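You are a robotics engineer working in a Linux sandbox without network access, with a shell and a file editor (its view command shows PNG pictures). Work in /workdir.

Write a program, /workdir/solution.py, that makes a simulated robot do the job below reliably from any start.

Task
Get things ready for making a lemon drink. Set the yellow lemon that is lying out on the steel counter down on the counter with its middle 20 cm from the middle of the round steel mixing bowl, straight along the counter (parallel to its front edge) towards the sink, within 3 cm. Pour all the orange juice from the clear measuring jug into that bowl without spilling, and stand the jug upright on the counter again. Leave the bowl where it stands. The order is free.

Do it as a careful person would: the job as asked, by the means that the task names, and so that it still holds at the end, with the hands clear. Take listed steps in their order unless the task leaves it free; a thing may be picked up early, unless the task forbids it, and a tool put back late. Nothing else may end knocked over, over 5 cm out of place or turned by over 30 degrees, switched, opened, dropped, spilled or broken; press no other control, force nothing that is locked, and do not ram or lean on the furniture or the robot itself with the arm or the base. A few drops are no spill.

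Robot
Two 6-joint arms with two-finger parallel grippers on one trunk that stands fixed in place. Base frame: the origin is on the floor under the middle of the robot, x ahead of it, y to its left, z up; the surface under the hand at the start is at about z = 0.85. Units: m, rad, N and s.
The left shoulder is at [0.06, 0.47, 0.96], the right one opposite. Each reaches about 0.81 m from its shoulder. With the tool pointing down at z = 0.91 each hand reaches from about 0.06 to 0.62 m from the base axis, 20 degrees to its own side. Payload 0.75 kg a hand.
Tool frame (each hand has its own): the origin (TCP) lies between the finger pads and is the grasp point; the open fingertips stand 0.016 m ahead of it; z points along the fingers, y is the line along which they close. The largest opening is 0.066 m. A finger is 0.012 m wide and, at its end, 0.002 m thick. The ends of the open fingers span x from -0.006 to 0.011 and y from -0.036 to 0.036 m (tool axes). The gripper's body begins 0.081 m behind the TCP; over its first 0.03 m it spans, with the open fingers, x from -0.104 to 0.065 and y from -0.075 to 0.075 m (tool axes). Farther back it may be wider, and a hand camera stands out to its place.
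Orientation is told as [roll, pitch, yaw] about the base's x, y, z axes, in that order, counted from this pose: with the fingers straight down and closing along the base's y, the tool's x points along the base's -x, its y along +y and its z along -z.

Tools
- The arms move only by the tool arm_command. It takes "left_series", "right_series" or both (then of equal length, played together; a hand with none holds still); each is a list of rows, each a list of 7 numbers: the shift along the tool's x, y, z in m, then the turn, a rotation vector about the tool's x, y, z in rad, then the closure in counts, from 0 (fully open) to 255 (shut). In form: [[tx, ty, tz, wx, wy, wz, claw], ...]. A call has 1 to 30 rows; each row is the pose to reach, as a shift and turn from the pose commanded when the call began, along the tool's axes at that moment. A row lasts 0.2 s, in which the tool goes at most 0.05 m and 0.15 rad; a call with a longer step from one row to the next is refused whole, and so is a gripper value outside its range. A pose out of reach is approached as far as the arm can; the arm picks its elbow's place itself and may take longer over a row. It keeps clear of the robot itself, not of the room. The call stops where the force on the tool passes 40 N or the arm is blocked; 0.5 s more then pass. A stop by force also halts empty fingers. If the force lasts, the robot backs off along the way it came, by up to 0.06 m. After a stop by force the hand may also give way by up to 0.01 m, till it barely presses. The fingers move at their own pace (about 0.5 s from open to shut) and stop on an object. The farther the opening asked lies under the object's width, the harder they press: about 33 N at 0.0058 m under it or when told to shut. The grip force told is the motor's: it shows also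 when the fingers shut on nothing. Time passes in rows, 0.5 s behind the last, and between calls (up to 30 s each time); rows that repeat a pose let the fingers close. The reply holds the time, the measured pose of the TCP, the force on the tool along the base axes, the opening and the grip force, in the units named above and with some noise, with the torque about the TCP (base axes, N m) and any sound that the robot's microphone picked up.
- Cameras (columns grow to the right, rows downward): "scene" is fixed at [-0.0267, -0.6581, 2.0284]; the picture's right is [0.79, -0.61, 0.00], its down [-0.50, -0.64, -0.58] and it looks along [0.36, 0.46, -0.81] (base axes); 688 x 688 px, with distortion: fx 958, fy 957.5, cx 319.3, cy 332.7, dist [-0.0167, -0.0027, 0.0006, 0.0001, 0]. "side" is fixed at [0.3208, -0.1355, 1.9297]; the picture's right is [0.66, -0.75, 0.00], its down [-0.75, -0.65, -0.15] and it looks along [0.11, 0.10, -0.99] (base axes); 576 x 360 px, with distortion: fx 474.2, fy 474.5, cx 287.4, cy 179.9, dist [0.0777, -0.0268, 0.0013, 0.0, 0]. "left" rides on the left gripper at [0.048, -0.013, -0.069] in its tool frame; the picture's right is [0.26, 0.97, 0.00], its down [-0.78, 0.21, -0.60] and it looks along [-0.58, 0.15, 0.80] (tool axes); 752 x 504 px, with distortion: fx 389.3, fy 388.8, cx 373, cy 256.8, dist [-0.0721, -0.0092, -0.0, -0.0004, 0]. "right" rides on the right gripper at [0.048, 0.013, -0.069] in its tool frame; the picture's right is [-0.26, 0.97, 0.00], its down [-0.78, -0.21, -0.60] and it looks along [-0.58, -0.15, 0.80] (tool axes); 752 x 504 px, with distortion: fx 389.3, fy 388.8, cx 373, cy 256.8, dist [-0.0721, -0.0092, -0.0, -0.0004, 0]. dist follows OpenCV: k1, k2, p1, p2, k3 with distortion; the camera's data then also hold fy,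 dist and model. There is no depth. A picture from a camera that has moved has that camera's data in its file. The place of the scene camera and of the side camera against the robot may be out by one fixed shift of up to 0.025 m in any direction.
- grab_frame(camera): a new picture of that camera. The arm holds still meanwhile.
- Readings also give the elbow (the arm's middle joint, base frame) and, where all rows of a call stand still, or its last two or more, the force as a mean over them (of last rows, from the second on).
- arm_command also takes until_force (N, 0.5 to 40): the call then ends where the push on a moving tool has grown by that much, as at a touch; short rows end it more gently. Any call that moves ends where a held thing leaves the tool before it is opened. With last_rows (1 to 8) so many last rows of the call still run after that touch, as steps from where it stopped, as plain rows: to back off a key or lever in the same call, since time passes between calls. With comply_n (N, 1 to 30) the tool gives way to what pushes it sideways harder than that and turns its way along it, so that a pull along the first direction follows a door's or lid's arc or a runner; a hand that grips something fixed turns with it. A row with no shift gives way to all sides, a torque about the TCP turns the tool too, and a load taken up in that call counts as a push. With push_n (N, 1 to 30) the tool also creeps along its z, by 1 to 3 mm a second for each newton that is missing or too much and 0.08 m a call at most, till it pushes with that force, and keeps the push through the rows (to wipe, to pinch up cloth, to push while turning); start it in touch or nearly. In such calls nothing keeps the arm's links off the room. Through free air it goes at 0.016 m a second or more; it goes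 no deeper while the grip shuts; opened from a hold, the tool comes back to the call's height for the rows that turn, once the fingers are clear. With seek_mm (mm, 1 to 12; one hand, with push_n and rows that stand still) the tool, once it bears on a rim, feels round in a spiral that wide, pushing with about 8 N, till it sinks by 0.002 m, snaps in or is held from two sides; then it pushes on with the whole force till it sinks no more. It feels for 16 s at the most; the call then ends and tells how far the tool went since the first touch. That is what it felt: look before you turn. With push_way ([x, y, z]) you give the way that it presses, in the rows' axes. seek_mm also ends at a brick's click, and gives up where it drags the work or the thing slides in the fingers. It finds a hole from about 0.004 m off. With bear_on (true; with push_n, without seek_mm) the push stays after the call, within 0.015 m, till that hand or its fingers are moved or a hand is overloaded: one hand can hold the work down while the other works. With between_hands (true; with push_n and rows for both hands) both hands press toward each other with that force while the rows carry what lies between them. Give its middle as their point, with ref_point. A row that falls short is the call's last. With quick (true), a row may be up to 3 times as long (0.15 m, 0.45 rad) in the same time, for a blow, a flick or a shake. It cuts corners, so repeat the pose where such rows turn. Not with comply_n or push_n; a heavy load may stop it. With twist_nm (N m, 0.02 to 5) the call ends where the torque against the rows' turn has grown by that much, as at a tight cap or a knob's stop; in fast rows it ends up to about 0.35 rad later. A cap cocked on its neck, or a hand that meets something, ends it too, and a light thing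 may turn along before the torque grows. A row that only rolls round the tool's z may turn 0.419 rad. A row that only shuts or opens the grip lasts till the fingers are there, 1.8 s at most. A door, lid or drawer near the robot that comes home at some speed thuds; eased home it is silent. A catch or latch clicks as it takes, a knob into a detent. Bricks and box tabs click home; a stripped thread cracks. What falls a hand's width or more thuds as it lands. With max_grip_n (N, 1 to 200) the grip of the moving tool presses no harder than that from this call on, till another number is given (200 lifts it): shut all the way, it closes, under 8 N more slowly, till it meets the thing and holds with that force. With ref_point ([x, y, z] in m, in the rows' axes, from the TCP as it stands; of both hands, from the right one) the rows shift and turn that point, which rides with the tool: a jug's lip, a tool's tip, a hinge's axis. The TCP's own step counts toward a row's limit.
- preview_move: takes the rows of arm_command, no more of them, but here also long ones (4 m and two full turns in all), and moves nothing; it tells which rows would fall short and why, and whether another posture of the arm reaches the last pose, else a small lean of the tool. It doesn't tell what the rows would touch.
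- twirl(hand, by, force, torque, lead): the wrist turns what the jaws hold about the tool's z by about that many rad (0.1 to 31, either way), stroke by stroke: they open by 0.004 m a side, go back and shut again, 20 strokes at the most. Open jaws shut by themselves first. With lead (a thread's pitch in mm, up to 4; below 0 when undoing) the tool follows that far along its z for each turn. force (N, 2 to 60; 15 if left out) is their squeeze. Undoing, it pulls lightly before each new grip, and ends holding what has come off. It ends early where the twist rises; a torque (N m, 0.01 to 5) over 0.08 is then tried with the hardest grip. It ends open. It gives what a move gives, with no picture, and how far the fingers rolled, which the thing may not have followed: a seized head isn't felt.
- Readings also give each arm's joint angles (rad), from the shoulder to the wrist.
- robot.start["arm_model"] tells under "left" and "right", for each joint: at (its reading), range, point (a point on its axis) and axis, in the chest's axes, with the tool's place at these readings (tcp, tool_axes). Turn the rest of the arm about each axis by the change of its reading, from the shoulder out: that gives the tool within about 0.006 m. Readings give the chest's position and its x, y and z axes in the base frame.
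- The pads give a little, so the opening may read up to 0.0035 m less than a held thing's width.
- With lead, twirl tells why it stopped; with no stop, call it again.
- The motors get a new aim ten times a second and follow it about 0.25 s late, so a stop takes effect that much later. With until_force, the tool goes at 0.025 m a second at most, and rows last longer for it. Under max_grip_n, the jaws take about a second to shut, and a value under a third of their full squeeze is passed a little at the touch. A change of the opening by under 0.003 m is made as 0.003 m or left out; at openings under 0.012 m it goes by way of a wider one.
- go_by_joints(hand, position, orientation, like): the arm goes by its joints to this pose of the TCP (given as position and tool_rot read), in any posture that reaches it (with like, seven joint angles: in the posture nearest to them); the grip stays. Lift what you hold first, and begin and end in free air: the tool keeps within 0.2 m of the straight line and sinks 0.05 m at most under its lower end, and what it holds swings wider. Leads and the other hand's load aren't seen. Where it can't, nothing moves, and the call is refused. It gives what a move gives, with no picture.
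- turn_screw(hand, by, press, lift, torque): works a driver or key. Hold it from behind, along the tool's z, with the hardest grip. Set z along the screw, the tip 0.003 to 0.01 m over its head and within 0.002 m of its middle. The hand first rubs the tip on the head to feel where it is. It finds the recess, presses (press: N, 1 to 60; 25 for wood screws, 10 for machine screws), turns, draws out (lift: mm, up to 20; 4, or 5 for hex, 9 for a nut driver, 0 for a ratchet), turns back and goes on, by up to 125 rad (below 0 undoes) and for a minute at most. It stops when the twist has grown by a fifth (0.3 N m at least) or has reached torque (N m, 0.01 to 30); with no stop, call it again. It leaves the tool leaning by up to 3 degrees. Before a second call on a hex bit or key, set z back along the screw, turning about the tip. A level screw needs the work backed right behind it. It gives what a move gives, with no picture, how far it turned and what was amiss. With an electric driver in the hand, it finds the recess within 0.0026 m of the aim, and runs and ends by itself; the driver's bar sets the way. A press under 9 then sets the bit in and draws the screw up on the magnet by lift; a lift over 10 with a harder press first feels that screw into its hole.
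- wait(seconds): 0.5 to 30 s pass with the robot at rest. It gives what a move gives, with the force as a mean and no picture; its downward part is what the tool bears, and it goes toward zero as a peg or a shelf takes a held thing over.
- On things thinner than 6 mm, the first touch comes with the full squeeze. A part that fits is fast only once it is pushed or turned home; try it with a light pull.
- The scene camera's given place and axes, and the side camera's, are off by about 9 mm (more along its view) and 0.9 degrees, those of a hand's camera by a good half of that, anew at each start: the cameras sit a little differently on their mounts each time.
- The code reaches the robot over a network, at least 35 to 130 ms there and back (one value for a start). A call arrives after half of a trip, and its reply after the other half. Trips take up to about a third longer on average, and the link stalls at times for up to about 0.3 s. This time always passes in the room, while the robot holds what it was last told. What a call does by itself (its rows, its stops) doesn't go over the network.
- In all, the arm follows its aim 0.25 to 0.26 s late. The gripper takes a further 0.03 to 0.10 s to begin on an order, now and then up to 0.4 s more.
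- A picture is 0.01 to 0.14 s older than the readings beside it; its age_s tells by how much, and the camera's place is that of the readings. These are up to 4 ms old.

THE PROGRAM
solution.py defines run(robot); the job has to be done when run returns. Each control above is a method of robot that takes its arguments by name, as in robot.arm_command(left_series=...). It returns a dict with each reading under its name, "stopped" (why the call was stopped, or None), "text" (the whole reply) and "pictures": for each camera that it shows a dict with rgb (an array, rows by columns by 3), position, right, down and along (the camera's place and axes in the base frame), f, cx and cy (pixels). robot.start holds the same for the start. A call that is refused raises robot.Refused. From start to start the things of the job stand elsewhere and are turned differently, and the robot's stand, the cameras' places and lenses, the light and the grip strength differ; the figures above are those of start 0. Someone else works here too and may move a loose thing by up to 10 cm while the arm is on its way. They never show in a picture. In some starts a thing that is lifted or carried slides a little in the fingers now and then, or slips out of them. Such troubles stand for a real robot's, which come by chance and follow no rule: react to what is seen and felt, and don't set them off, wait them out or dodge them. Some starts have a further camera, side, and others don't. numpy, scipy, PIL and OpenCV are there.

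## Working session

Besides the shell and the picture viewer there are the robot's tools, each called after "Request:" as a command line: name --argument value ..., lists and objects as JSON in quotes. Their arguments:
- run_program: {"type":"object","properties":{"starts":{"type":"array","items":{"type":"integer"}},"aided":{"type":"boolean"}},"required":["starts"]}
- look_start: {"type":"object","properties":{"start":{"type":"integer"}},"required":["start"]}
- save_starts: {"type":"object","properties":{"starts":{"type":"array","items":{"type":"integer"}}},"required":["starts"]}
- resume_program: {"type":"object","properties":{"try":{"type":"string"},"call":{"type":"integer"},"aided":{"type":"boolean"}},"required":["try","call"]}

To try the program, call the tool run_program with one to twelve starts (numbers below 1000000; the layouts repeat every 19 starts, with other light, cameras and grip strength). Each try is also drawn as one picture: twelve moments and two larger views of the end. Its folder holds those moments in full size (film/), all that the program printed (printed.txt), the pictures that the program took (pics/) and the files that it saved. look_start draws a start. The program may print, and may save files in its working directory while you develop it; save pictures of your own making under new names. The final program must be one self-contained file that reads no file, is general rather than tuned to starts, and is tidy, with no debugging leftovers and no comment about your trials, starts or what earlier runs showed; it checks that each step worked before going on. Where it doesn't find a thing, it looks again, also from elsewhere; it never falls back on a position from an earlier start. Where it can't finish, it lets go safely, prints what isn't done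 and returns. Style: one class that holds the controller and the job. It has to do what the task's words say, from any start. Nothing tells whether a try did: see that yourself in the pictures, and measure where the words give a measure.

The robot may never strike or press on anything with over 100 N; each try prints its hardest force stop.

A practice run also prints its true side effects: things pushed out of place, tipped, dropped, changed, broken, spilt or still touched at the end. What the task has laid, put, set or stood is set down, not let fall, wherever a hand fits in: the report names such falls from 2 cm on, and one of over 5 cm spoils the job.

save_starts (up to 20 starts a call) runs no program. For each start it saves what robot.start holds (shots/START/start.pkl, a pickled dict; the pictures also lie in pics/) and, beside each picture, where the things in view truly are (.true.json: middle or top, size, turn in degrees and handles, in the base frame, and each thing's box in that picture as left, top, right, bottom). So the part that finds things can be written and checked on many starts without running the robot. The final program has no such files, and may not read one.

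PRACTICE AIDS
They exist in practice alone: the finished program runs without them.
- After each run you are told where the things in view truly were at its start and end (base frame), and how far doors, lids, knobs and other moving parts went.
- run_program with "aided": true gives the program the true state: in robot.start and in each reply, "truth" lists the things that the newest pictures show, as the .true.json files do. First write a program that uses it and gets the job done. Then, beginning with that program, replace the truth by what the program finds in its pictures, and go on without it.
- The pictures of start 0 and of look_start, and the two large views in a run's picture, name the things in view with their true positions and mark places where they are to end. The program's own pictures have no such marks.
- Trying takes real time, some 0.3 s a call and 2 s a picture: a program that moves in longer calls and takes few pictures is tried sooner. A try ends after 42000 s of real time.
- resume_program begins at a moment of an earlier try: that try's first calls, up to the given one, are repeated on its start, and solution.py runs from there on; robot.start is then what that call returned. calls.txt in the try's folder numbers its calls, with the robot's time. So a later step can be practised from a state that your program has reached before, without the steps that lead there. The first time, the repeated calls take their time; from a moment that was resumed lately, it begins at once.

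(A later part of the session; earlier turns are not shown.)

```bash
cd /workdir && cat vision.py
```

```text
    # ------------------------------------------------------------- pictures

    def view_of(self, camera):
        return self.develop(self.robot.grab_frame(camera=camera)["pictures"][camera])

    @staticmethod
    def develop(picture):
        """A picture with its colour cast and brightness evened out, and its camera."""
        rgb = picture["rgb"].astype(np.float32)
        light = rgb.mean(2)
        mid = rgb[(light > 0.5 * np.percentile(light, 75)) & (light <= max(np.median(light), 220))] + 1
        rgb /= np.median(mid / mid.mean(1, keepdims=True), 0)
        rgb = cv2.GaussianBlur(rgb * np.float32(130.0 / np.median(mid)), (0, 0), 0.8)
        return {"rgb": rgb, "hsv": cv2.split(cv2.cvtColor(rgb, cv2.COLOR_RGB2HSV)),
                "edges": {}, "free": np.ones(light.shape, np.uint8),
                "place": np.array(picture["position"]),
                "axes": np.array([picture["right"], picture["down"], picture["along"]]),
                "focal": np.array([picture["f"], picture.get("fy", picture["f"])]),
                "middle": np.array([picture["cx"], picture["cy"]]),
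                "dist": np.array(picture.get("dist", np.zeros(5)), float)}

    def hand_view(self):
        """A picture of the hand camera with the fingers masked, and the tool's place as read."""
        view = self.view_of("right")
        left, _, right = np.linalg.svd(view["axes"].T @ self.camera_axes)
        axes = left @ right
        view["tool"] = view["place"] - axes @ self.given_mount
        if self.opening == FULL_OPENING and self.mount_rate < 0.55:
            self.find_mount(view)
        view["place"] = view["tool"] + axes @ self.mount
        closed = np.array([0.0, (FULL_OPENING - self.state["right_gripper_width"]) / 2, 0.0])
        for side in (1, -1):
            corners = self.project(view, ((FINGER - closed) * [1, side, 1]) @ axes.T + view["tool"])
            corners[[0, 3]] += 2000 * unit(corners[[0, 3]] - corners[[1, 2]])
            cv2.fillPoly(view["free"], [corners.astype(np.int32)], 0)
        view["free"] = cv2.erode(view["free"], np.ones((13, 13)))
        return view

    def find_mount(self, view):
        """Correct where the hand camera sits by where it sees the open fingertips."""
        view = dict(view, place=self.given_mount, axes=self.camera_axes, edges={})
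        moves = grid((SHIFT_X, steps(0.016, 0.001)), (SHIFT_Y, steps(0.014, 0.001)), (SHIFT_Z, steps(0.02, 0.002)))
        pose, _ = self.sweep(view, self.finger_shape, (np.zeros(3), np.eye(3)), moves)
        pose, rate = self.fit(view, self.finger_shape, pose, [0.001, 0.001, 0.0015, 0.004, 0.004, 0.008],
                              blurs=(2.0, 1.2, 0.8))
        if rate > self.mount_rate:
            self.mount, self.mount_rate = self.given_mount - pose[0], rate

    @staticmethod
    def project(view, points):
        """Pixels of points; those far outside the view land far outside the picture."""
        seen = (points - view["place"]) @ view["axes"].T
        depth = np.maximum(seen[..., 2], 1e-3)
        x, y = seen[..., 0] / depth, seen[..., 1] / depth
        k1, k2, p1, p2, k3 = view["dist"]
        r2 = np.minimum(x * x + y * y, 2.0)
        gain = 1 + r2 * (k1 + r2 * (k2 + r2 * k3)) + 2 * (p1 * y + p2 * x).clip(-0.01, 0.01)
        return np.stack([x * gain + p2 * r2, y * gain + p1 * r2], -1) * view["focal"] + view["middle"]

    @staticmethod
    def at_height(view, pixel, height):
        bent = ((np.asarray(pixel) - view["middle"]) / view["focal"]).reshape(1, 1, 2)
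        x, y = cv2.undistortPoints(bent, np.eye(3), view["dist"]).ravel()
        way = np.array([x, y, 1.0]) @ view["axes"]
        return view["place"] + way * (height - view["place"][2]) / min(way[2], -1e-3)

    @staticmethod
    def sample(field, pixels):
        flat = pixels.reshape(-1, pixels.shape[-2], 2).astype(np.float32)
        values = cv2.remap(field, flat, None, cv2.INTER_LINEAR, borderMode=cv2.BORDER_CONSTANT)
        return values.reshape(pixels.shape[:-1] + field.shape[2:])

    @staticmethod
    def edges(view, kind, blur):
        """Edge directions as doubled angles, so that faint outlines count as strong ones do."""
        fields = view["edges"]
        if kind not in fields:
            red, green, blue = cv2.split(view["rgb"])
            colour = (red + green) / 2 - blue
            layers = [colour] if kind == "colour" else [(red + green + blue) / 3, 0.5 * colour]
            slopes = [(cv2.Sobel(layer, cv2.CV_32F, 1, 0), cv2.Sobel(layer, cv2.CV_32F, 0, 1))
                      for layer in layers]
            xx, yy, xy = (sum(s[i] * s[j] for s in slopes) for i, j in ((0, 0), (1, 1), (0, 1)))
            floor = 4 * np.median(xx + yy) + (90.0 if kind == "colour" else 12.0) ** 2
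            scale = cv2.dilate(xx + yy, np.ones((3, 3))) + floor
            fields[kind] = np.dstack([yy - xx, -2 * xy]) * (view["free"] / scale)[..., None]
        if (kind, blur) not in fields:
            fields[kind, blur] = cv2.GaussianBlur(fields[kind], (0, 0), blur)
        return fields[kind, blur]

    @staticmethod
    def orange(view):
        hue, saturation, _ = view["hsv"]
        return (np.clip((saturation - 0.1) / 0.25, 0, 1) * ((hue > 12) & (hue < 40))).astype(np.float32)

    @staticmethod
    def yellow(view, darkest):
        hue, saturation, value = view["hsv"]
        return ((hue > 40) & (hue < 66) & (saturation > 0.55) & (value > darkest)).astype(np.uint8)

    # --------------------------------------------------------------- shapes
    # A shape gives its outline, in short pieces, as seen from a point of its own frame.

    @staticmethod
    def finger_shape(_eye):
        finger = np.vstack([line(a, b, count) for a, b, count in zip(FINGER, FINGER[1:], (12, 8, 12))])
        return np.vstack([finger, finger * [1, -1, 1]])

    @staticmethod
    def bowl_shape(_eye):
        angles = np.linspace(0, 2 * np.pi, 61)
        return np.vstack([pieces(ring(BOWL_RADIUS, BOWL_HEIGHT - 0.002, angles)),
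                          pieces(ring(BOWL_RADIUS - 0.006, BOWL_HEIGHT - 0.001, angles))])

    @staticmethod
    def lemon_shape(eye):
        size = np.array([LEMON_HALF_LENGTH, LEMON_RADIUS, LEMON_RADIUS])
        eye = eye / size
        across = unit(np.cross(eye, [1.0, 0.01, 0.0]))
        along = unit(np.cross(eye, across))
        angles = np.linspace(0, 2 * np.pi, 73)[:, None]
        circle = np.sqrt(max(1 - 1 / (eye @ eye), 0)) * (np.cos(angles) * across + np.sin(angles) * along)
        return pieces((eye / (eye @ eye) + circle) * size)

    @staticmethod
    def wall_radius(height):
        return JUG_FOOT_RADIUS + (JUG_RIM_RADIUS - JUG_FOOT_RADIUS) * height / JUG_HEIGHT

    @staticmethod
    def rim_shape(_eye, spout=0.0):
        angles = np.linspace(-np.pi, np.pi, 73)
        bulge = spout * np.sin(np.clip(1 - (np.pi - np.abs(angles)) / 0.51, 0, 1) * np.pi / 2) ** 2
        return pieces(ring(JUG_RIM_RADIUS - 0.0005 - bulge * (JUG_LIP[0] + JUG_RIM_RADIUS), JUG_HEIGHT, angles))

    def wall_shape(self, eye):
        """The two flanks of the jug and the near edge of its foot."""
        half = np.arccos(min(self.wall_radius(eye[2]) / np.hypot(eye[0], eye[1]), 0.999))
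        angles = heading(eye) + np.linspace(-half, half, 21)
        foot = ring(JUG_FOOT_RADIUS, 0.0, angles)
        top = ring(self.wall_radius(0.12), 0.12, angles)
        return np.vstack([pieces(foot), line(foot[0], top[0], 16), line(foot[-1], top[-1], 16)])

    @staticmethod
    def handle_shape(eye):
        x, z = HANDLE_X - HANDLE_BEND, HANDLE_TOP - HANDLE_BEND
        bend = np.linspace(0, np.pi / 2, 7)[1:-1]
        spine = np.vstack([
            np.linspace([JUG_RIM_RADIUS + 0.002, 0, HANDLE_TOP], [x, 0, HANDLE_TOP], 5),
            np.stack([x + HANDLE_BEND * np.sin(bend), 0 * bend, z + HANDLE_BEND * np.cos(bend)], 1),
            np.linspace([HANDLE_X, 0, z], [HANDLE_X - 0.001, 0, HANDLE_END], 20)])
        way = unit(np.gradient(spine, axis=0))
        out = unit(np.cross(way, eye - spine))
        wide = np.array([0.0, HANDLE_HALF_WIDTH, 0.0])
        thick = np.cross(way, [0.0, HANDLE_HALF_THICKNESS, 0.0])
        a, b = (out @ wide)[:, None], (out * thick).sum(1, keepdims=True)
        flank = (a * wide + b * thick) / np.hypot(a, b)
        angles = np.linspace(0, np.pi, 6)[:, None]
        tip = spine[-1] + np.cos(angles) * flank[-1] + np.sin(angles) * 0.006 * way[-1]
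        return np.vstack([pieces(spine + flank), pieces(spine - flank), pieces(tip)])

    def juice_shape(self, _eye, level):
        return pieces(ring(self.wall_radius(level) - 0.002, level, np.linspace(0, 2 * np.pi, 41)))

    def body_shape(self, eye):
        return np.vstack([self.rim_shape(eye), self.wall_shape(eye)])

    def jug_shape(self, eye):
        return np.vstack([self.rim_shape(eye, 1.0), self.wall_shape(eye), self.handle_shape(eye)])

    def filled_jug_shape(self, eye):
        juice = [self.juice_shape(eye, self.level)] if self.level > 0 else []
        return np.vstack([self.jug_shape(eye)] + juice)

    # ------------------------------------------------------- fitting shapes

    @staticmethod
    def outline(view, shape, pose):
        place, axes = pose
        return shape(axes.T @ (view["place"] - place)) @ axes.T + place

    def support(self, view, outline, kind, blur):
        """How well each piece of an outline lies on an edge of its own direction."""
        ends = self.project(view, outline)
        way = unit(ends[..., 1, :] - ends[..., 0, :])
        edge = self.sample(self.edges(view, kind, blur), ends.mean(-2))
        return edge[..., 0] * (way[..., 0] ** 2 - way[..., 1] ** 2) \
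            + edge[..., 1] * 2 * way[..., 0] * way[..., 1]

    def match(self, view, shape, pose, kind="all", blur=0.8):
        """The mean support of as much of a shape as is in sight."""
        outline = self.outline(view, shape, pose)
        shown = self.sample(view["free"], self.project(view, outline.mean(1))).sum()
        return float(self.support(view, outline, kind, blur).sum() / max(shown, len(outline) / 4))

    def rates(self, view, outline, pivot, moves, kind, blur):
        """The mean support of an outline after each move (a shift, and a turn about the pivot)."""
        rates = []
        for part in np.array_split(moves, 1 + len(moves) // 500):
            moved = (outline - pivot).reshape(-1, 3) @ turn(part[:, 3:]).transpose(0, 2, 1)
            moved = (moved + pivot + part[:, None, :3]).reshape(len(part), -1, 2, 3)
            rates.append(self.support(view, moved, kind, blur).mean(1))
        return np.concatenate(rates)

    def sweep(self, view, shape, pose, moves, kind="all", blur=2.0):
        """The best of the given moves of a shape, and the rates of them all."""
        rates = self.rates(view, self.outline(view, shape, pose), pose[0], moves, kind, blur)
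        best = moves[rates.argmax()]
        return (pose[0] + best[:3], turn(best[3:]) @ pose[1]), rates

    @staticmethod
    def peaks(places, rates, count, gap):
        """The best-rated places that lie a gap apart, each with its rate."""
        for _ in range(count):
            best = places[rates.argmax()]
            yield best, rates.max()
            rates = np.where(np.linalg.norm(places - best, axis=1) < gap, -1.0, rates)

    def fit(self, view, shape, pose, spread, kind="all", blurs=(3.0, 2.0, 1.2, 0.8)):
        """Draw a shape onto the picture's edges by ever narrower random search.

        spread tells how far each shift and turn may be off. Returns the pose and its rate.
        """
        place, axes = pose
        spread = np.asarray(spread, float)
        random = np.random.default_rng(0)
        mean, cover = np.zeros(6), np.eye(6)
        for blur in blurs:
            move = mean * spread
            eye = (turn(move[3:]) @ axes).T @ (view["place"] - place - move[:3])
            outline = shape(eye) @ axes.T + place
            pivot = outline.mean((0, 1))
            for _ in range(5):
                tries = np.vstack([mean, random.multivariate_normal(mean, cover, 400)])
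                rates = self.rates(view, outline, pivot, tries * spread, kind, blur)
                best = tries[np.argsort(0.003 / blur * (tries ** 2).sum(1) - rates)[:40]]
                cover = 0.3 * cover + 0.7 * (best - mean).T @ (best - mean) / len(best)
                mean = best.mean(0)
            cover = 2.0 * cover + 1e-4 * np.eye(6)
        move = mean * spread
        return turned((place + move[:3], axes), pivot + move[:3], turn(move[3:])), float(rates[0])

    def in_sight(self, view, shape, pose):
        """The shape in finer pieces, without those that lie far out of sight; and the share that is kept."""
        pixels = self.project(view, halved(self.outline(view, shape, pose)).mean(1))
        nearest = np.clip(pixels, 0, np.array(view["free"].shape[::-1]) - 1)
        kept = self.sample(cv2.dilate(view["free"], np.ones((41, 41))), nearest) > 0
        kept &= np.abs(pixels - nearest).max(1) < 70
        if not kept.any():
            raise RuntimeError("the thing looked for is out of sight")
        return (lambda eye: halved(shape(eye))[kept]), kept.mean()

    def candidates(self, view, shape, pose, reach, spin, count):
        """Poses, each with its rate, for a shape that is off the one expected by about spin in angle.

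        reach tells how far it may be off to the right, downward and along the line of sight.
        """
        shape, share = self.in_sight(view, shape, pose)
        along = unit(self.outline(view, shape, pose).mean((0, 1)) - view["place"])
        right = unit(np.cross(view["axes"][1], along))
        shares = np.array(list(itertools.product(steps(1, 1 / 17), steps(1, 1 / 12), steps(1, 1 / 4))))
        shifts = shares * reach @ [right, np.cross(along, right), along]
        rates = self.sweep(view, shape, pose, np.hstack([shifts, 0 * shifts]), blur=3.0)[1]
        fits = [self.fit(view, shape, (pose[0] + shift, pose[1]), [reach[0] / 13] * 3 + [spin] * 3)
                for shift, _ in self.peaks(shifts, rates - 0.02 * (shares ** 2).sum(1), count, reach[0] / 5)]
        return [(pose, rate * share) for pose, rate in fits]

    def track(self, view, shape, pose, reach, spin):
        """The best of those poses, and how well it matches."""
        pose = max(self.candidates(view, shape, pose, [reach] * 3, spin, 5), key=lambda fit: fit[1])[0]
        return pose, self.match(view, shape, pose)

    @staticmethod
    def levelled(view, pose):
        """The pose of a thing that is known to stand upright, and by what the hand's tilt is misread."""
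        twist = Rotation.align_vectors([UP], [pose[1][:, 2]])[0].as_matrix()
        return turned(pose, view["tool"], twist), twist

    # ------------------------------------------------- things in one picture

    @staticmethod
    def area_grid(step):
        (x0, x1), (y0, y1) = WORK_AREA
        return grid((SHIFT_X, np.arange(x0, x1, step)), (SHIFT_Y, np.arange(y0, y1, step)))

    def bowl_in(self, view):
        """The likeliest middle of the bowl's foot, and its rate."""
        pose, _ = self.sweep(view, self.bowl_shape, (COUNTER_Z * UP, np.eye(3)), self.area_grid(0.006))
        pose, rate = self.fit(view, self.bowl_shape, pose, [0.004, 0.004, 0, 0, 0, 0], blurs=(1.2, 0.8))
        return pose[0], rate

    def lemon_spot_in(self, view):
        """The place on the counter of the yellow patch that is nearest to the lemon in size, or None."""
        mask = cv2.morphologyEx(self.yellow(view, 110), cv2.MORPH_OPEN, np.ones((3, 3)))
        _, _, stats, middles = cv2.connectedComponentsWithStats(mask)
        spots = []
        for area, middle in zip(stats[1:, cv2.CC_STAT_AREA], middles[1:]):
            place = self.at_height(view, middle, COUNTER_Z + LEMON_RADIUS)
            scale = view["focal"][0] / np.linalg.norm(place - view["place"])
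            share = area / (np.pi * LEMON_RADIUS * LEMON_HALF_LENGTH * scale ** 2)
            if inside(place, WORK_AREA) and 0.25 < share < 2.5:
                spots.append((abs(np.log(share)), place))
        return cheapest(spots)[1]

    def lemon_in(self, view):
        """The pose of the lemon on the counter as seen from afar, or None."""
        place = self.lemon_spot_in(view)
        if place is None:
            return None
        moves = grid((SHIFT_X, steps(0.024, 0.003)), (SHIFT_Y, steps(0.024, 0.003)))
        tries = [self.sweep(view, self.lemon_shape, (place, about_z(yaw)), moves, "colour")
                 for yaw in np.arange(0, np.pi, np.pi / 12)]
        pose = max(tries, key=lambda item: item[1].max())[0]
        pose, rate = self.fit(view, self.lemon_shape, pose, [0.003, 0.003, 0, 0, 0, 0.15], "colour", (1.2, 0.8))
        return pose if rate > 0.25 else None

    def lemon_near(self, view, reach):
        """The pose of the lemon close before the hand, where it may lie with either end up; or None."""
        place, axes = self.lemon
        moves = grid(*((way, steps(reach, reach / 8)) for way in (SHIFT_X, SHIFT_Y, SHIFT_Z)))
        fits = []
        for pitch in (-0.23, 0.0, 0.23):
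            pose, _ = self.sweep(view, self.lemon_shape, (place, axes @ about_y(pitch)), moves, "colour", 3.0)
            fits.append(self.fit(view, self.lemon_shape, pose, [0.003] * 3 + [0.1, 0.1, 0.2]))
        pose = max(fits, key=lambda fit: fit[1])[0]
        within = self.project(view, (self.outline(view, self.lemon_shape, pose)[:, 0] + pose[0]) / 2)
        if self.match(view, self.lemon_shape, pose) < 0.15 or self.sample(self.yellow(view, 50), within).mean() < 0.6:
            return None
        return pose[0], about_z(heading(pose[1][:, 0]))

    def jug_spots_in(self, view):
        """Likely places of the filled jug, each after its rate: where orange lies inside its outline."""
        places = self.area_grid(0.008)[:, :3] + COUNTER_Z * UP
        disc = np.vstack([ring(r, 0.025, np.arange(0, 6.28, 0.006 / r)) for r in (0.015, 0.03, 0.042)])
        shares = self.sample(self.orange(view), self.project(view, places[:, None] + disc)).mean(1)
        moves = grid((SHIFT_X, steps(0.039, 0.003)), (SHIFT_Y, steps(0.039, 0.003)))
        spots = []
        for place, share in self.peaks(places, shares, 3, 0.1):
            pose, rates = self.sweep(view, self.body_shape, (place, np.eye(3)), moves, blur=1.2)
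            spots.append((rates.max() + 0.1 * share, pose[0]))
        return spots

    def jug_in(self, view, near):
        """The jug's pose in a picture from above, by its rim, then its wall, then its handle; or None."""
        moves = grid((SHIFT_X, steps(0.14, 0.004)), (SHIFT_Y, steps(0.14, 0.004)), (SHIFT_Z, steps(0.016, 0.008)))
        _, rates = self.sweep(view, self.rim_shape, (near, np.eye(3)), moves, blur=3.0)
        leans = grid((TURN_X + JUG_HEIGHT * SHIFT_Y, steps(0.12, 0.015)),
                     (TURN_Y - JUG_HEIGHT * SHIFT_X, steps(0.12, 0.015)))
        fits = []
        for shift, _ in self.peaks(moves[:, :3], rates, 3, 0.02):
            pose, _ = self.sweep(view, self.body_shape, (near + shift, np.eye(3)), leans, blur=3.0)
            fits.append(self.fit(view, self.body_shape, pose, [0.004, 0.004, 0.005, 0.04, 0.04, 0]))
        place, axes = max(fits, key=lambda fit: fit[1])[0]
        pose = max(((place, axes @ about_z(yaw)) for yaw in np.arange(0, 2 * np.pi, 0.04)),
                   key=lambda pose: self.match(view, self.jug_shape, pose, blur=2.0))
        pose, rate = self.fit(view, self.jug_shape, pose, [0.002] * 3 + [0.02, 0.02, 0.04], blurs=(2.0, 1.2, 0.8))
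        return pose if rate > 0.28 else None

    def juice_share(self, view, pose):
        """How much of the jug's floor looks orange."""
        floor = np.vstack([ring(r, 0.004, np.arange(0, 6.28, 0.003 / r)) for r in np.arange(0.005, 0.046, 0.005)])
        return float(self.sample(self.orange(view), self.project(view, floor @ pose[1].T + pose[0])).mean())

    def level_in(self, view, pose):
        """The height of the juice in the jug; 0 if it is empty."""
        if self.juice_share(view, pose) < 0.25:
            return 0.0
        return max(np.arange(0.004, 0.12, 0.0005), key=lambda level: self.match(
            view, lambda eye: self.juice_shape(eye, level), pose, "colour", 1.2))
```

```bash
cd /workdir && cat plan.py dev.py; cat brief.py sm.sh dl.py
```

```text
    # ------------------------------------------------------------- planning

    def viewpoint(self, target, bearing, dip, distance):
        """The pose in reach that comes nearest to showing a point above the fingers in the way asked for."""
        sight = unit(np.array([-0.02, -0.29, 1.0])) @ self.camera_axes
        options = []
        for aside, lean, nearer in itertools.product((0, 0.3, -0.3, 0.6, -0.6, 1.0, -1.0, 1.6, -1.6),
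                                                     (0, 0.15, 0.3, 0.45, 0.6, 0.8), (0, 0.04, -0.04, -0.1)):
            axes = self.pointing(bearing + aside, dip - lean)
            pose = (target - axes @ (self.mount + (distance - nearer) * sight), axes)
            cost = (aside / 0.6) ** 2 + (lean / 0.3) ** 2 + (nearer / 0.05) ** 2 + 0.5 * self.strain([pose])
            options.append((cost, pose))
        return next((pose for _, pose in ranked(options) if self.clearance([pose], body=WHOLE_HAND) > 0.04), None)

    def jug_hold(self, point, side, dip):
        """The jug's pose in the tool's frame when a point of it is pinched from within and without."""
        axes = self.pointing(heading(point) + side * np.pi / 2, dip).T
        return -axes @ point - GRIP_DEPTH * UP, axes

    @staticmethod
    def jug_approach(grip):
        return [drawn_back(grip, back) for back in np.linspace(JUG_STANDOFF, 0, 4)] + [raised(grip, 0.04)]

    def grip_cost(self, jug, hold):
        """The cost of the hand's way to or from the jug where it stands."""
        return self.cost(self.jug_approach(tool_for(jug, hold)), "jug")

    def tipping(self, side, swing, skew, short):
        """Poses of the jug for each row of the pour: briskly to near the first drop, then slowly.

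        It is tipped across the arm's line (swing), a little askew of its spout
        (skew) and short of the bowl's middle, all of which save reach.
        """
        outward = unit((self.bowl - self.shoulder) * FLAT)
        way = heading(outward) + side * swing
        ready = np.arctan((JUG_HEIGHT - self.level) / 0.075) - 0.22
        poses = []
        for tilt in np.r_[np.arange(0, ready, 0.045), np.arange(ready, np.radians(FULL_TILT), 0.0175)]:
            axes = turn(tilt * towards(way + np.pi / 2)) @ about_z(way + np.pi - side * skew)
            foot = JUG_HEIGHT * np.cos(tilt) + (JUG_LIP[0] + JUG_FOOT_RADIUS) * np.sin(tilt)
            lip = (self.bowl - 0.02 * towards(way) + (BOWL_HEIGHT + POUR_GAP + max(foot, 0.0)) * UP
                   - short * outward + max(1 - tilt / ready, 0.0) * (0.025 * UP - 0.14 * outward))
            poses.append((lip - axes @ JUG_LIP, axes))
        return poses

    def plan_tipping(self, side, hold):
        """The cost and the tool's poses of the easiest pour with this hold."""
        styles = itertools.product((1.57, 1.4), (0.0, 0.2, 0.35, 0.45), np.arange(0, 0.075, 0.01))
        best = (np.inf, None)
        for cost, style in ranked(((skew / 0.35) ** 2 + (short / 0.03) ** 2 + 1.57 - swing, (swing, skew, short))
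                                  for swing, skew, short in styles):
            if cost < best[0]:
                poses = [tool_for(jug, hold) for jug in self.tipping(side, *style)]
                best = cheapest([best, (cost + 4 * self.cost(poses[::3], "jug"), poses)])
        return best

    def plan_carry(self, start, end, hold):
        """The cost and the poses of the jug's swing from above where it stands to a pose in the air."""
        body = JUG_POINTS @ hold[1].T + hold[0]
        options = []
        for lift in (0.23, 0.17, 0.12, 0.085):
            swing = self.swung(raised(start, lift), end)
            cost = (self.strain(self.between(start, swing[0])) + self.cost(swing, "jug")
                    + tightness(self.clearance(swing, "jug", body=body)))
            options.append((cost + 2 * abs(lift - 0.17), swing))
        return cheapest(options)

    def plan_pour(self):
        """The cost, and the side and hold, of the best grip on the handle that can carry the jug and pour."""
        holds = [(side, dip, self.jug_hold(HANDLE_GRIP, side, dip))
                 for side in (1, -1) for dip in np.radians([20, 25, 32, 40])]
        best = (np.inf, None)
        for cost, side, hold in ranked((self.grip_cost(self.jug, hold) + ((dip - 0.44) / 0.25) ** 2, side, hold)
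                                       for side, dip, hold in holds):
            tipping, poses = self.plan_tipping(side, hold) if cost < best[0] else (np.inf, None)
            if poses:
                carry = self.plan_carry(tool_for(self.jug, hold), poses[0], hold)[0]
                best = cheapest([best, (cost + tipping + carry, (side, hold))])
        return best

    def stands(self, turns):
        """Free poses for the jug on the counter with the given turns, each after its cost."""
        place, axes = self.jug
        (x0, x1), (y0, y1) = STANDING_ROOM
        spots = [place] + [np.array([x, y, place[2]]) for x in (x0, x1) for y in np.arange(y0, y1, 0.04)]
        poses = [(20 * apart(spot, place) + 5 * abs(yaw), (spot, about_z(yaw) @ axes)) for spot in spots for yaw in turns]
        return ranked((cost + tightness(self.clearance([pose], "jug", -1.0, JUG_POINTS)), pose) for cost, pose in poses)

    def with_jug_at(self, pose, plan):
        """What a plan would cost if the jug stood elsewhere."""
        jug, self.jug = self.jug, pose
        cost = plan()[0]
        self.jug = jug
        return cost

    def plan_stand(self, hold):
        """Where to stand the jug after the pour: where it was, unless that is in the lemon's way."""
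        best = (np.inf, None)
        for cost, pose in self.stands((0.0, 0.5, -0.5)):
            if cost < best[0]:
                cost += self.grip_cost(pose, hold) + self.plan_carry(tool_for(pose, hold), self.aim, hold)[0]
            if cost < best[0]:
                hindrance = 0.0 if self.lemon is None else min(self.with_jug_at(pose, self.plan_lemon), 20.0)
                best = cheapest([best, (cost + max(hindrance - 2.0, 0.0), pose)])
        return best[1] or self.jug

    def plan_turn(self, plan):
        """A hold on the rim from above, and a pose to turn the jug to with it so that a plan gets easy."""
        holds = [self.jug_hold(ring(JUG_RIM_RADIUS - 0.002, JUG_HEIGHT - 0.013, angle), side, dip)
                 for angle in np.radians([70, 100, 130, -70, -100, -130]) for side in (1, -1) for dip in (1.57, 1.3)]
        holds = ranked((self.grip_cost(self.jug, hold), hold) for hold in holds)[:8]
        best = (np.inf, None)
        for cost, pose in self.stands((0.4, -0.4, 0.8, -0.8, 1.2, -1.2))[:60]:
            way = [(place, self.jug[1]) for place in np.linspace(self.jug[0], pose[0], 8)]
            if cost > best[0] or self.clearance(way, "jug", -1.0, JUG_POINTS) < 0.01:
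                continue
            handling, hold = cheapest(
                (taking + self.grip_cost(pose, hold) + self.cost(self.low_swing(
                    tool_for(self.jug, hold), tool_for(pose, hold)), "jug"), hold) for taking, hold in holds)
            if cost + handling < best[0]:
                best = cheapest([best, (cost + handling + self.with_jug_at(pose, plan), (hold, pose))])
        return best[1]

    def low_swing(self, start, end):
        return self.swung(raised(start, 0.02), raised(end, 0.02))

    def lemon_goal(self):
        return (self.bowl + LEMON_GAP * TO_SINK) * FLAT + (COUNTER_Z + LEMON_RADIUS) * UP

    @staticmethod
    def lemon_approach(grip):
        """The poses from which the hand looks at the lemon on its way in."""
        place, axes = grip
        return [(place + axes @ offset, axes) for offset in ([0.02, 0, -0.12], [0, 0, -0.06], [0, 0, -0.03])]

    def lemon_grips(self, place, bearings):
        """The ways to hold the lemon at a place on the counter as (cost, dip, pose), the best first."""
        options = []
        for (bearing, fault), dip in itertools.product(bearings, np.radians(np.arange(45, 116, 10))):
            grip = drawn_back((place, self.pointing(bearing, dip)), 0.002)
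            path = self.lemon_approach(grip) + [grip, raised(grip, LEMON_LIFT)]
            options.append((fault + self.cost(path, "lemon", 0.0) + ((dip - 1.15) / 0.6) ** 2, dip, grip))
        return ranked(options)

    def plan_lemon_carry(self, take, lay):
        """The cost and the poses of the lowest free swing for the held lemon."""
        options = []
        for lift in (LEMON_LIFT, 0.19):
            swing = self.swung(raised(take, lift), raised(lay, lift))
            gap = self.clearance(swing, "lemon", -1.0, np.zeros((1, 3))) - LEMON_RADIUS
            cost = self.cost(self.between(take, swing[0]) + swing + self.between(swing[-1], lay), "lemon", 0.0)
            options.append((cost + tightness(gap) + 30 * (lift - LEMON_LIFT), swing))
        return cheapest(options)

    def plan_laying(self, takes):
        """The cost and the best pair of poses for taking the lemon, of those given, and laying it."""
        lays = self.lemon_grips(self.lemon_goal(), [(bearing, 0.0) for bearing in np.arange(0, 6.28, 0.26)])
        pairs = ranked((take[0] + lay[0] + ((take[1] - lay[1]) / 0.25) ** 2, take[2], lay[2])
                       for take in takes for lay in lays if abs(take[1] - lay[1]) < 0.6)
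        best = (np.inf, None)
        for cost, take, lay in pairs[:100]:
            if cost < best[0]:
                best = cheapest([best, (cost + self.plan_lemon_carry(take, lay)[0], (take, lay))])
        return best

    def plan_lemon(self):
        """The same for all grips across the lemon's waist."""
        place, axes = self.lemon
        along = [(heading(axes[:, 0]) + end + aside, (aside / 0.25) ** 2)
                 for end in (0, np.pi) for aside in (0, 0.2, -0.2, 0.35, -0.35)]
        return self.plan_laying(self.lemon_grips(place, along))


import pickle, time
np.set_printoptions(precision=3, suppress=True, linewidth=200)
mm = lambda v: np.round(np.array(v) * 1000).astype(int).tolist()


class Spy:
    def __init__(s, robot):
        s.r = robot; s.start = robot.start; s.Refused = robot.Refused; s.truth = {}; s.note(robot.start); s.fmax = 0
    def note(s, r):
        for t in r.get('truth') or []: s.truth[t['name']] = t
        return r
    def grab_frame(s, **k):
        r = s.note(s.r.grab_frame(**k)); s.pic = r['pictures'][k['camera']]; return r
    def go_by_joints(s, **k): return s.note(s.r.go_by_joints(**k))
    def wait(s, **k): return s.note(s.r.wait(**k))
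    def arm_command(s, **k):
        r = s.note(s.r.arm_command(**k)); s.fmax = max(s.fmax, np.linalg.norm(r['right_ft_force'])); open('w.txt', 'a').write(f"{r['clock']:.0f}:{r['right_gripper_width'] * 1000:.1f} ")
        if r['stopped']: print('   STOP', r['clock'], r['stopped'], r['text'][:300].replace('\n', ' '))
        return r


class Dev(LemonDrink):
    log = []
    def t(s, name):
        t = s.robot.truth.get(name)
        return None if t is None else np.array(t['centre'])
    def tjug(s):
        j = s.robot.truth.get('printed measuring jug')
        if j is None: return None
        y = np.radians(j['yaw']); c = np.array(j['centre']) - .0133 * towards(y); c[2] -= .0725
        return c, about_z(y)
    def say(s, *a):
        with open('dev.txt', 'a') as f: print(f"[{s.state['clock']:.0f}]", *a, file=f)
    def succeeds(s, step):
        r = super().succeeds(step)
        if not r: s.say('FAILED', step.__name__)
        return r
    def hand_view(s):
        s.v = v = super().hand_view(); s.snap('view'); return v
    def snap(s, tag, cam=None):
        if cam: s.robot.grab_frame(camera=cam)
        s.log.append(dict(tag=tag, cam=cam or 'right', pic=s.robot.pic, truth=dict(s.robot.truth), read={k: v for k, v in s.state.items() if k not in ('pictures', 'truth', 'arm_model')}, aim=s.aim, jug=s.jug, lemon=s.lemon, level=s.level, mount=s.mount, bowl=s.bowl))
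    def track(s, view, shape, pose, reach, spin):
        p, r = super().track(view, shape, pose, reach, spin)
        s.log[-1]['fit'] = (shape.__name__, p); s.say('  track', shape.__name__, f'#{len(s.log)-1} rate {r:.2f} shift', mm(p[0] - pose[0]), 'rot', np.degrees(turn_of(p[1] @ pose[1].T)).round(1)); return p, r
    def candidates(s, *a):
        s.last = super().candidates(*a); return s.last
    def grip_guesses(s, guesses, slack, hold, twist):
        g = super().grip_guesses(guesses, slack, hold, twist)
        e = s.log[-1]; tool = s.v['tool']
        p, r = min(s.last, key=lambda a: np.linalg.norm(tool_for(turned(a[0], tool, twist), hold)[0] - g[0][1]))
        e['fit'] = ('filled_jug_shape', p)
        s.say('  track filled', f"#{len(s.log)-1} rate {s.match(s.v, s.filled_jug_shape, p):.2f} shift(tool)", mm(s.aim[1].T @ (g[0][1] - guesses[0][1])), 'n', len(g)); return g
    def jug_in(s, view, near):
        p = super().jug_in(view, near)
        if p: s.log[-1]['fit'] = ('jug_shape', p)
        s.say('  jug_in', f'#{len(s.log)-1}', p and f"match {s.match(view, s.jug_shape, p):.2f} juice {s.juice_share(view, p):.2f}"); return p
    def lemon_near(s, view, reach):
        p = super().lemon_near(view, reach)
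        if p: s.log[-1]['fit'] = ('lemon_shape', p)
        s.say('  lemon_near', f'#{len(s.log)-1}', p and (mm(p[0] - s.lemon[0]), round(np.degrees(heading(p[1][:, 0]))), round(s.match(view, s.lemon_shape, p), 2))); return p
    def find_bowl(s):
        super().find_bowl(); b = s.t('steel mixing bowl')
        s.say('bowl', s.bowl, 'mount', mm(s.mount - s.given_mount), round(s.mount_rate, 2), 'shifts', {k: mm(v) for k, v in s.shifts.items()}, b is not None and ('err', mm((s.bowl - b)[:2])))
    def find_jug(s):
        super().find_jug(); j = s.tjug()
        s.say('jug', s.jug[0], round(np.degrees(heading(s.jug[1][:, 0]))), 'level', round(s.level, 4), j and ('err', mm(s.jug[0] - j[0]), round(np.degrees(heading(j[1].T @ s.jug[1][:, 0])))))
    def find_lemon(s):
        super().find_lemon(); l, b = s.t('lemon'), s.t('steel mixing bowl')
        s.say('lemon', s.lemon[0], 'miss', {n: mm((p[0] - s.seen_bowl[n] - .2 * TO_SINK)[:2]) for n, p in s.seen_lemon.items() if n in s.seen_bowl}, l is not None and ('true miss', mm((l - b - .2 * TO_SINK)[:2]), 'tilt', s.robot.truth['lemon']['tilt']))
    def regain(s):
        s.say('REGAIN', np.degrees(s.joints()).round()); super().regain(); s.say('regained', np.degrees(s.joints()).round(), mm(s.aim[0] - s.pose()[0]))
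    def take_jug(s, hold, widths):
        s.j0 = j0 = s.tjug(); r = super().take_jug(hold, widths); s.hold = hold
        if s.robot.truth: s.snap('shut', 'right')
        j = s.tjug(); s.say('took jug w', s.state['right_gripper_width'], 'q', np.degrees(s.joints()[3:]).round(), 'dip', round(np.degrees(np.arcsin(-hold[1][2, 2]))), 'twist', np.degrees(turn_of(r)).round(1), j and ('nudged', mm(j[0] - j0[0]), round(np.degrees(heading(j0[1].T @ j[1][:, 0])))))
        return r
    def set_opening(s, opening, **k):
        if opening == 0 and s.robot.truth:
            s.snap('pre', 'right'); j = s.tjug()
            if s.release != FULL_OPENING: s.say('  pre-shut jug', mm(j[0] - s.j0[0]), round(np.degrees(heading(s.j0[1].T @ j[1][:, 0]))), 'handle in read tool', mm(s.pose()[1].T @ (j[0] + j[1] @ HANDLE_GRIP - s.pose()[0])))
        return super().set_opening(opening, **k)
    def held(s, tag):
        if not s.robot.truth: return
        s.snap(tag, list(s.shifts)[-1]); j = s.robot.truth['printed measuring jug']; p, a = s.pose()
        ja = a @ s.hold[1]; jp = p + a @ s.hold[0]; c = jp + ja @ [.0133, 0, .0725]
        s.say('  ', tag, 'tilt', j['tilt'], 'read', round(np.degrees(np.arccos(ja[2, 2]))), 'centre true-read', mm(np.array(j['centre']) - c),  'gap', s.gap(j, ja), 'trail', mm(s.aim[0] - p), 'F', round(np.linalg.norm(s.state['right_ft_force'])), 'w', s.state['right_gripper_width'])
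    def gap(s, j, ja):
        z = ja[:, 2]; t = np.radians(j['tilt']) - np.arccos(z[2]); ax = unit(np.cross(UP, z)) if z[2] < .99 else -ja[:, 1]
        ja = turn(t * ax) @ ja; o = np.array(j['centre']) - ja @ [.0133, 0, .0725]
        pts = np.vstack([ring(s.wall_radius(h), h, np.arange(0, 6.28, .1)) for h in np.linspace(0, .145, 30)] + [JUG_LIP]) @ ja.T + o
        b = s.t('steel mixing bowl'); r = np.linalg.norm((pts - b)[:, :2], axis=1)
        return mm(np.hypot(r - .129, pts[:, 2] - .975).min()), 'lipz', mm(pts[-1, 2] - .975), 'lip', mm((pts[-1] - b)[:2])
    tipping_now = False; count = 0
    def flipped(s):
        r = super().flipped()
        if r: s.say('FLIPPED', np.degrees(s.joints()).round(), np.degrees(s.inverse(s.aim)).round())
        return r
    def play(s, poses, **k):
        r = super().play(poses, **k)
        if s.tipping_now and len(poses) > 4:
            s.count += 1
            if s.count % 3 == 0: s.held('tip')
        return r
    def tip(s, poses):
        s.held('staged')
        if s.robot.truth: s.snap('inhand', 'right')
        s.say('tip span', round(max(np.linalg.norm(s.wrist(p)) for p in poses), 3), 'bowl', s.bowl)
        s.tipping_now = True
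        try: super().tip(poses)
        finally: s.tipping_now = False
        if s.robot.truth: s.snap('inhand2', 'right')
    def take_lemon(s, grip):
        l0 = s.t('lemon'); s.say('take lemon bearing', round(np.degrees(heading(grip[1][:, 1]))) - 90, 'dip', round(np.degrees(np.arctan2(-grip[1][2, 2], -grip[1][2, 0]))))
        super().take_lemon(grip)
        if s.robot.truth: s.snap('shut', 'right')
        s.say('took lemon w', s.state['right_gripper_width'], s.state['right_grasp_force'], l0 is not None and ('nudged', mm(s.t('lemon') - l0), 'tcp-lemon', mm(s.pose()[0] - s.t('lemon'))))
    def let_go(s):
        if s.robot.truth and s.opening == 0:
            s.snap('down', 'right'); n = 'lemon' if s.release == FULL_OPENING else 'printed measuring jug'; t = s.robot.truth[n]
            s.say('  down', n, t['centre'], 'tilt', t['tilt'], 'foot', t['foot_top_z'][0], 'trail', mm(s.aim[0] - s.pose()[0]))
        super().let_go()
        if s.robot.truth:
            s.snap('free', 'right'); s.say('  free', [(s.robot.truth[n]['centre'], s.robot.truth[n]['yaw'], s.robot.truth[n]['tilt']) for n in ('lemon', 'printed measuring jug')])
    def turn_jug(s, plan):
        s.say('TURN JUG for', plan.__name__); super().turn_jug(plan)
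    def plan_stand(s, hold):
        p = super().plan_stand(hold); s.say('stand shift', mm(p[0] - s.jug[0]), round(np.degrees(heading(s.jug[1].T @ p[1][:, 0])))); return p


def run(robot):
    d = Dev(Spy(robot)); t = time.process_time()
    try: d.work()
    finally:
        d.say('END fmax', round(d.robot.fmax), 'cpu', round(time.process_time() - t))
        pickle.dump((d.log, dict(robot.start)), open('log.pkl', 'wb'))
import sys,glob,re
for d in sorted(glob.glob(f'runs/{sys.argv[1]}*')):
    try: L=open(d+'/dev.txt').read().splitlines()
    except OSError: print(d,'no log'); continue
    f=lambda pat:[m.group(1) for l in L for m in [re.search(pat,l)] if m]
    gaps=[int(x) for x in f(r'gap \((-?\d+)')]
    lips=[max(abs(int(a)) for a in m.split(',')) for l in L if 'tip tilt' in l and int(l.split('tilt')[1].split()[0])>60 for m in re.findall(r"'lip', \[(.*?)\]",l)]
    print(d[5:],'L',int(d.split('start')[1])%19,'| jug w',f(r'took jug w (\S+)'),'wmin',min(f(r' w (0\.\d+)$') or ['-']),'nudge',f(r"took jug.*nudged', (.*)\)"),'stagedtilt',f(r'staged tilt (\d+)'),'gap',min(gaps or [0]),'lip',max(lips or [0]),'downtilt',f(r'down printed.*tilt (\d+)'),'| rates',min(f(r'track filled.*rate (\S+)') or ['-']),min(f(r'lemon_near.*, (0\.\d+)\)') or ['-']),'| lem',f(r"took lemon.*nudged', (\[.*?\])"),f(r"true miss', (\[.*?\])")[-1:],f(r'\] (FAILED.*|TURN.*|REGAIN.*|FLIP.*)'),f(r'END (.*)'))
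#!/bin/sh
for d in /workdir/runs/$1*; do echo "== $d"; cat $d/printed.txt | cut -c1-200; grep -v "${2:-tip tilt}" $d/dev.txt | cut -c1-200; done
import pickle,sys,glob,numpy as np,cv2
exec(''.join(open(f).read() for f in ('head.py','arm.py','vision.py','plan.py','job.py')))
from mont import mont
np.set_printoptions(precision=3,suppress=True,linewidth=200)
mm=lambda v:np.round(np.array(v)*1000,1).tolist()
class Fake:
    def __init__(s,start): s.start=start
    def grab_frame(s,camera): return {'pictures':{camera:s.pic}}
def load(run):
    log,start=pickle.load(open(glob.glob(f'runs/{run}*/log.pkl')[0],'rb'))
    return log,LemonDrink(Fake(start))
def view(c,e):
    c.robot.pic=e['pic'];c.state=e['read'];c.mount=e['mount'];c.mount_rate=1;c.jug=e['jug'];c.lemon=e['lemon'];c.level=e['level'];c.bowl=e['bowl']
    return c.hand_view() if e['cam']=='right' else c.develop(e['pic'])
def tjug(e):
    j=e['truth']['printed measuring jug'];y=np.radians(j['yaw']);c=np.array(j['centre'])-.0133*towards(y);c[2]=.85
    return c,about_z(y)
def tlem(e):
    L=e['truth']['lemon'];return np.array(L['centre']),about_z(np.radians(L['yaw']))
def draw(c,img,v,shape,pose,col):
    p,a=pose;o=shape(a.T@(v['place']-p))@a.T+p
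    for s in c.project(v,o):
        if np.abs(s).max()<3000: cv2.line(img,tuple((s[0]*16).astype(int)),tuple((s[1]*16).astype(int)),col,1,cv2.LINE_AA,4)
def show(run,idx,out='v/show.png',cols=3,scale=.7):
    log,c=load(run);ims=[]
    for i in idx:
        e=log[i];v=view(c,e);img=e['pic']['rgb'].copy()
        if 'fit' in e: draw(c,img,v,getattr(c,e['fit'][0]),e['fit'][1],(0,0,255))
        cs,_=cv2.findContours(v['free'],cv2.RETR_LIST,cv2.CHAIN_APPROX_SIMPLE);cv2.drawContours(img,cs,-1,(0,255,0),1)
        ims.append(img)
    mont(ims,out,cols,scale,[f"{i} {log[i]['tag']}" for i in idx])
if __name__=='__main__':
    show(sys.argv[1],[int(a) for a in sys.argv[2:]])
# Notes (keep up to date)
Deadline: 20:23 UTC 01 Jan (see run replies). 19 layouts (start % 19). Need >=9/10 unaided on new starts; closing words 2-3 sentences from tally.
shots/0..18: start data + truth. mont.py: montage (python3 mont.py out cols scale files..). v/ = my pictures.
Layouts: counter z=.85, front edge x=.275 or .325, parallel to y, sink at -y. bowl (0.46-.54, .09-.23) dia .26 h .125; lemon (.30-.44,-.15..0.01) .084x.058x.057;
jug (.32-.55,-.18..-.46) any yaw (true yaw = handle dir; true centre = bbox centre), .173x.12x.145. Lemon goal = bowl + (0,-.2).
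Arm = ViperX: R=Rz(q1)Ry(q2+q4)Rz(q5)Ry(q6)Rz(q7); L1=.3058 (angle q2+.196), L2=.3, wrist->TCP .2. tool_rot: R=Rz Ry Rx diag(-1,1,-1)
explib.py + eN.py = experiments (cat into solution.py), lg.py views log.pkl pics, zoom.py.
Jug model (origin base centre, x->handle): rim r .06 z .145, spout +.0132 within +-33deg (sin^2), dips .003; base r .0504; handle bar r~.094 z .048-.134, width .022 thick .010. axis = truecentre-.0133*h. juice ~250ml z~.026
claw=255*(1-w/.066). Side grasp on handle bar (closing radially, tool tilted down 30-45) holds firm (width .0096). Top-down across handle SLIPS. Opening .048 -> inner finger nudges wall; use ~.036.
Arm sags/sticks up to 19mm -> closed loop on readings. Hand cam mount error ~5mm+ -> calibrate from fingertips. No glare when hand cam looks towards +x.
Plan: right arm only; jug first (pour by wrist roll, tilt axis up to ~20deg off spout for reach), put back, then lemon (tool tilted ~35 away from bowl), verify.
go_by_joints refuses out-of-reach poses; own joint interpolation as rows in explib.jgo
```

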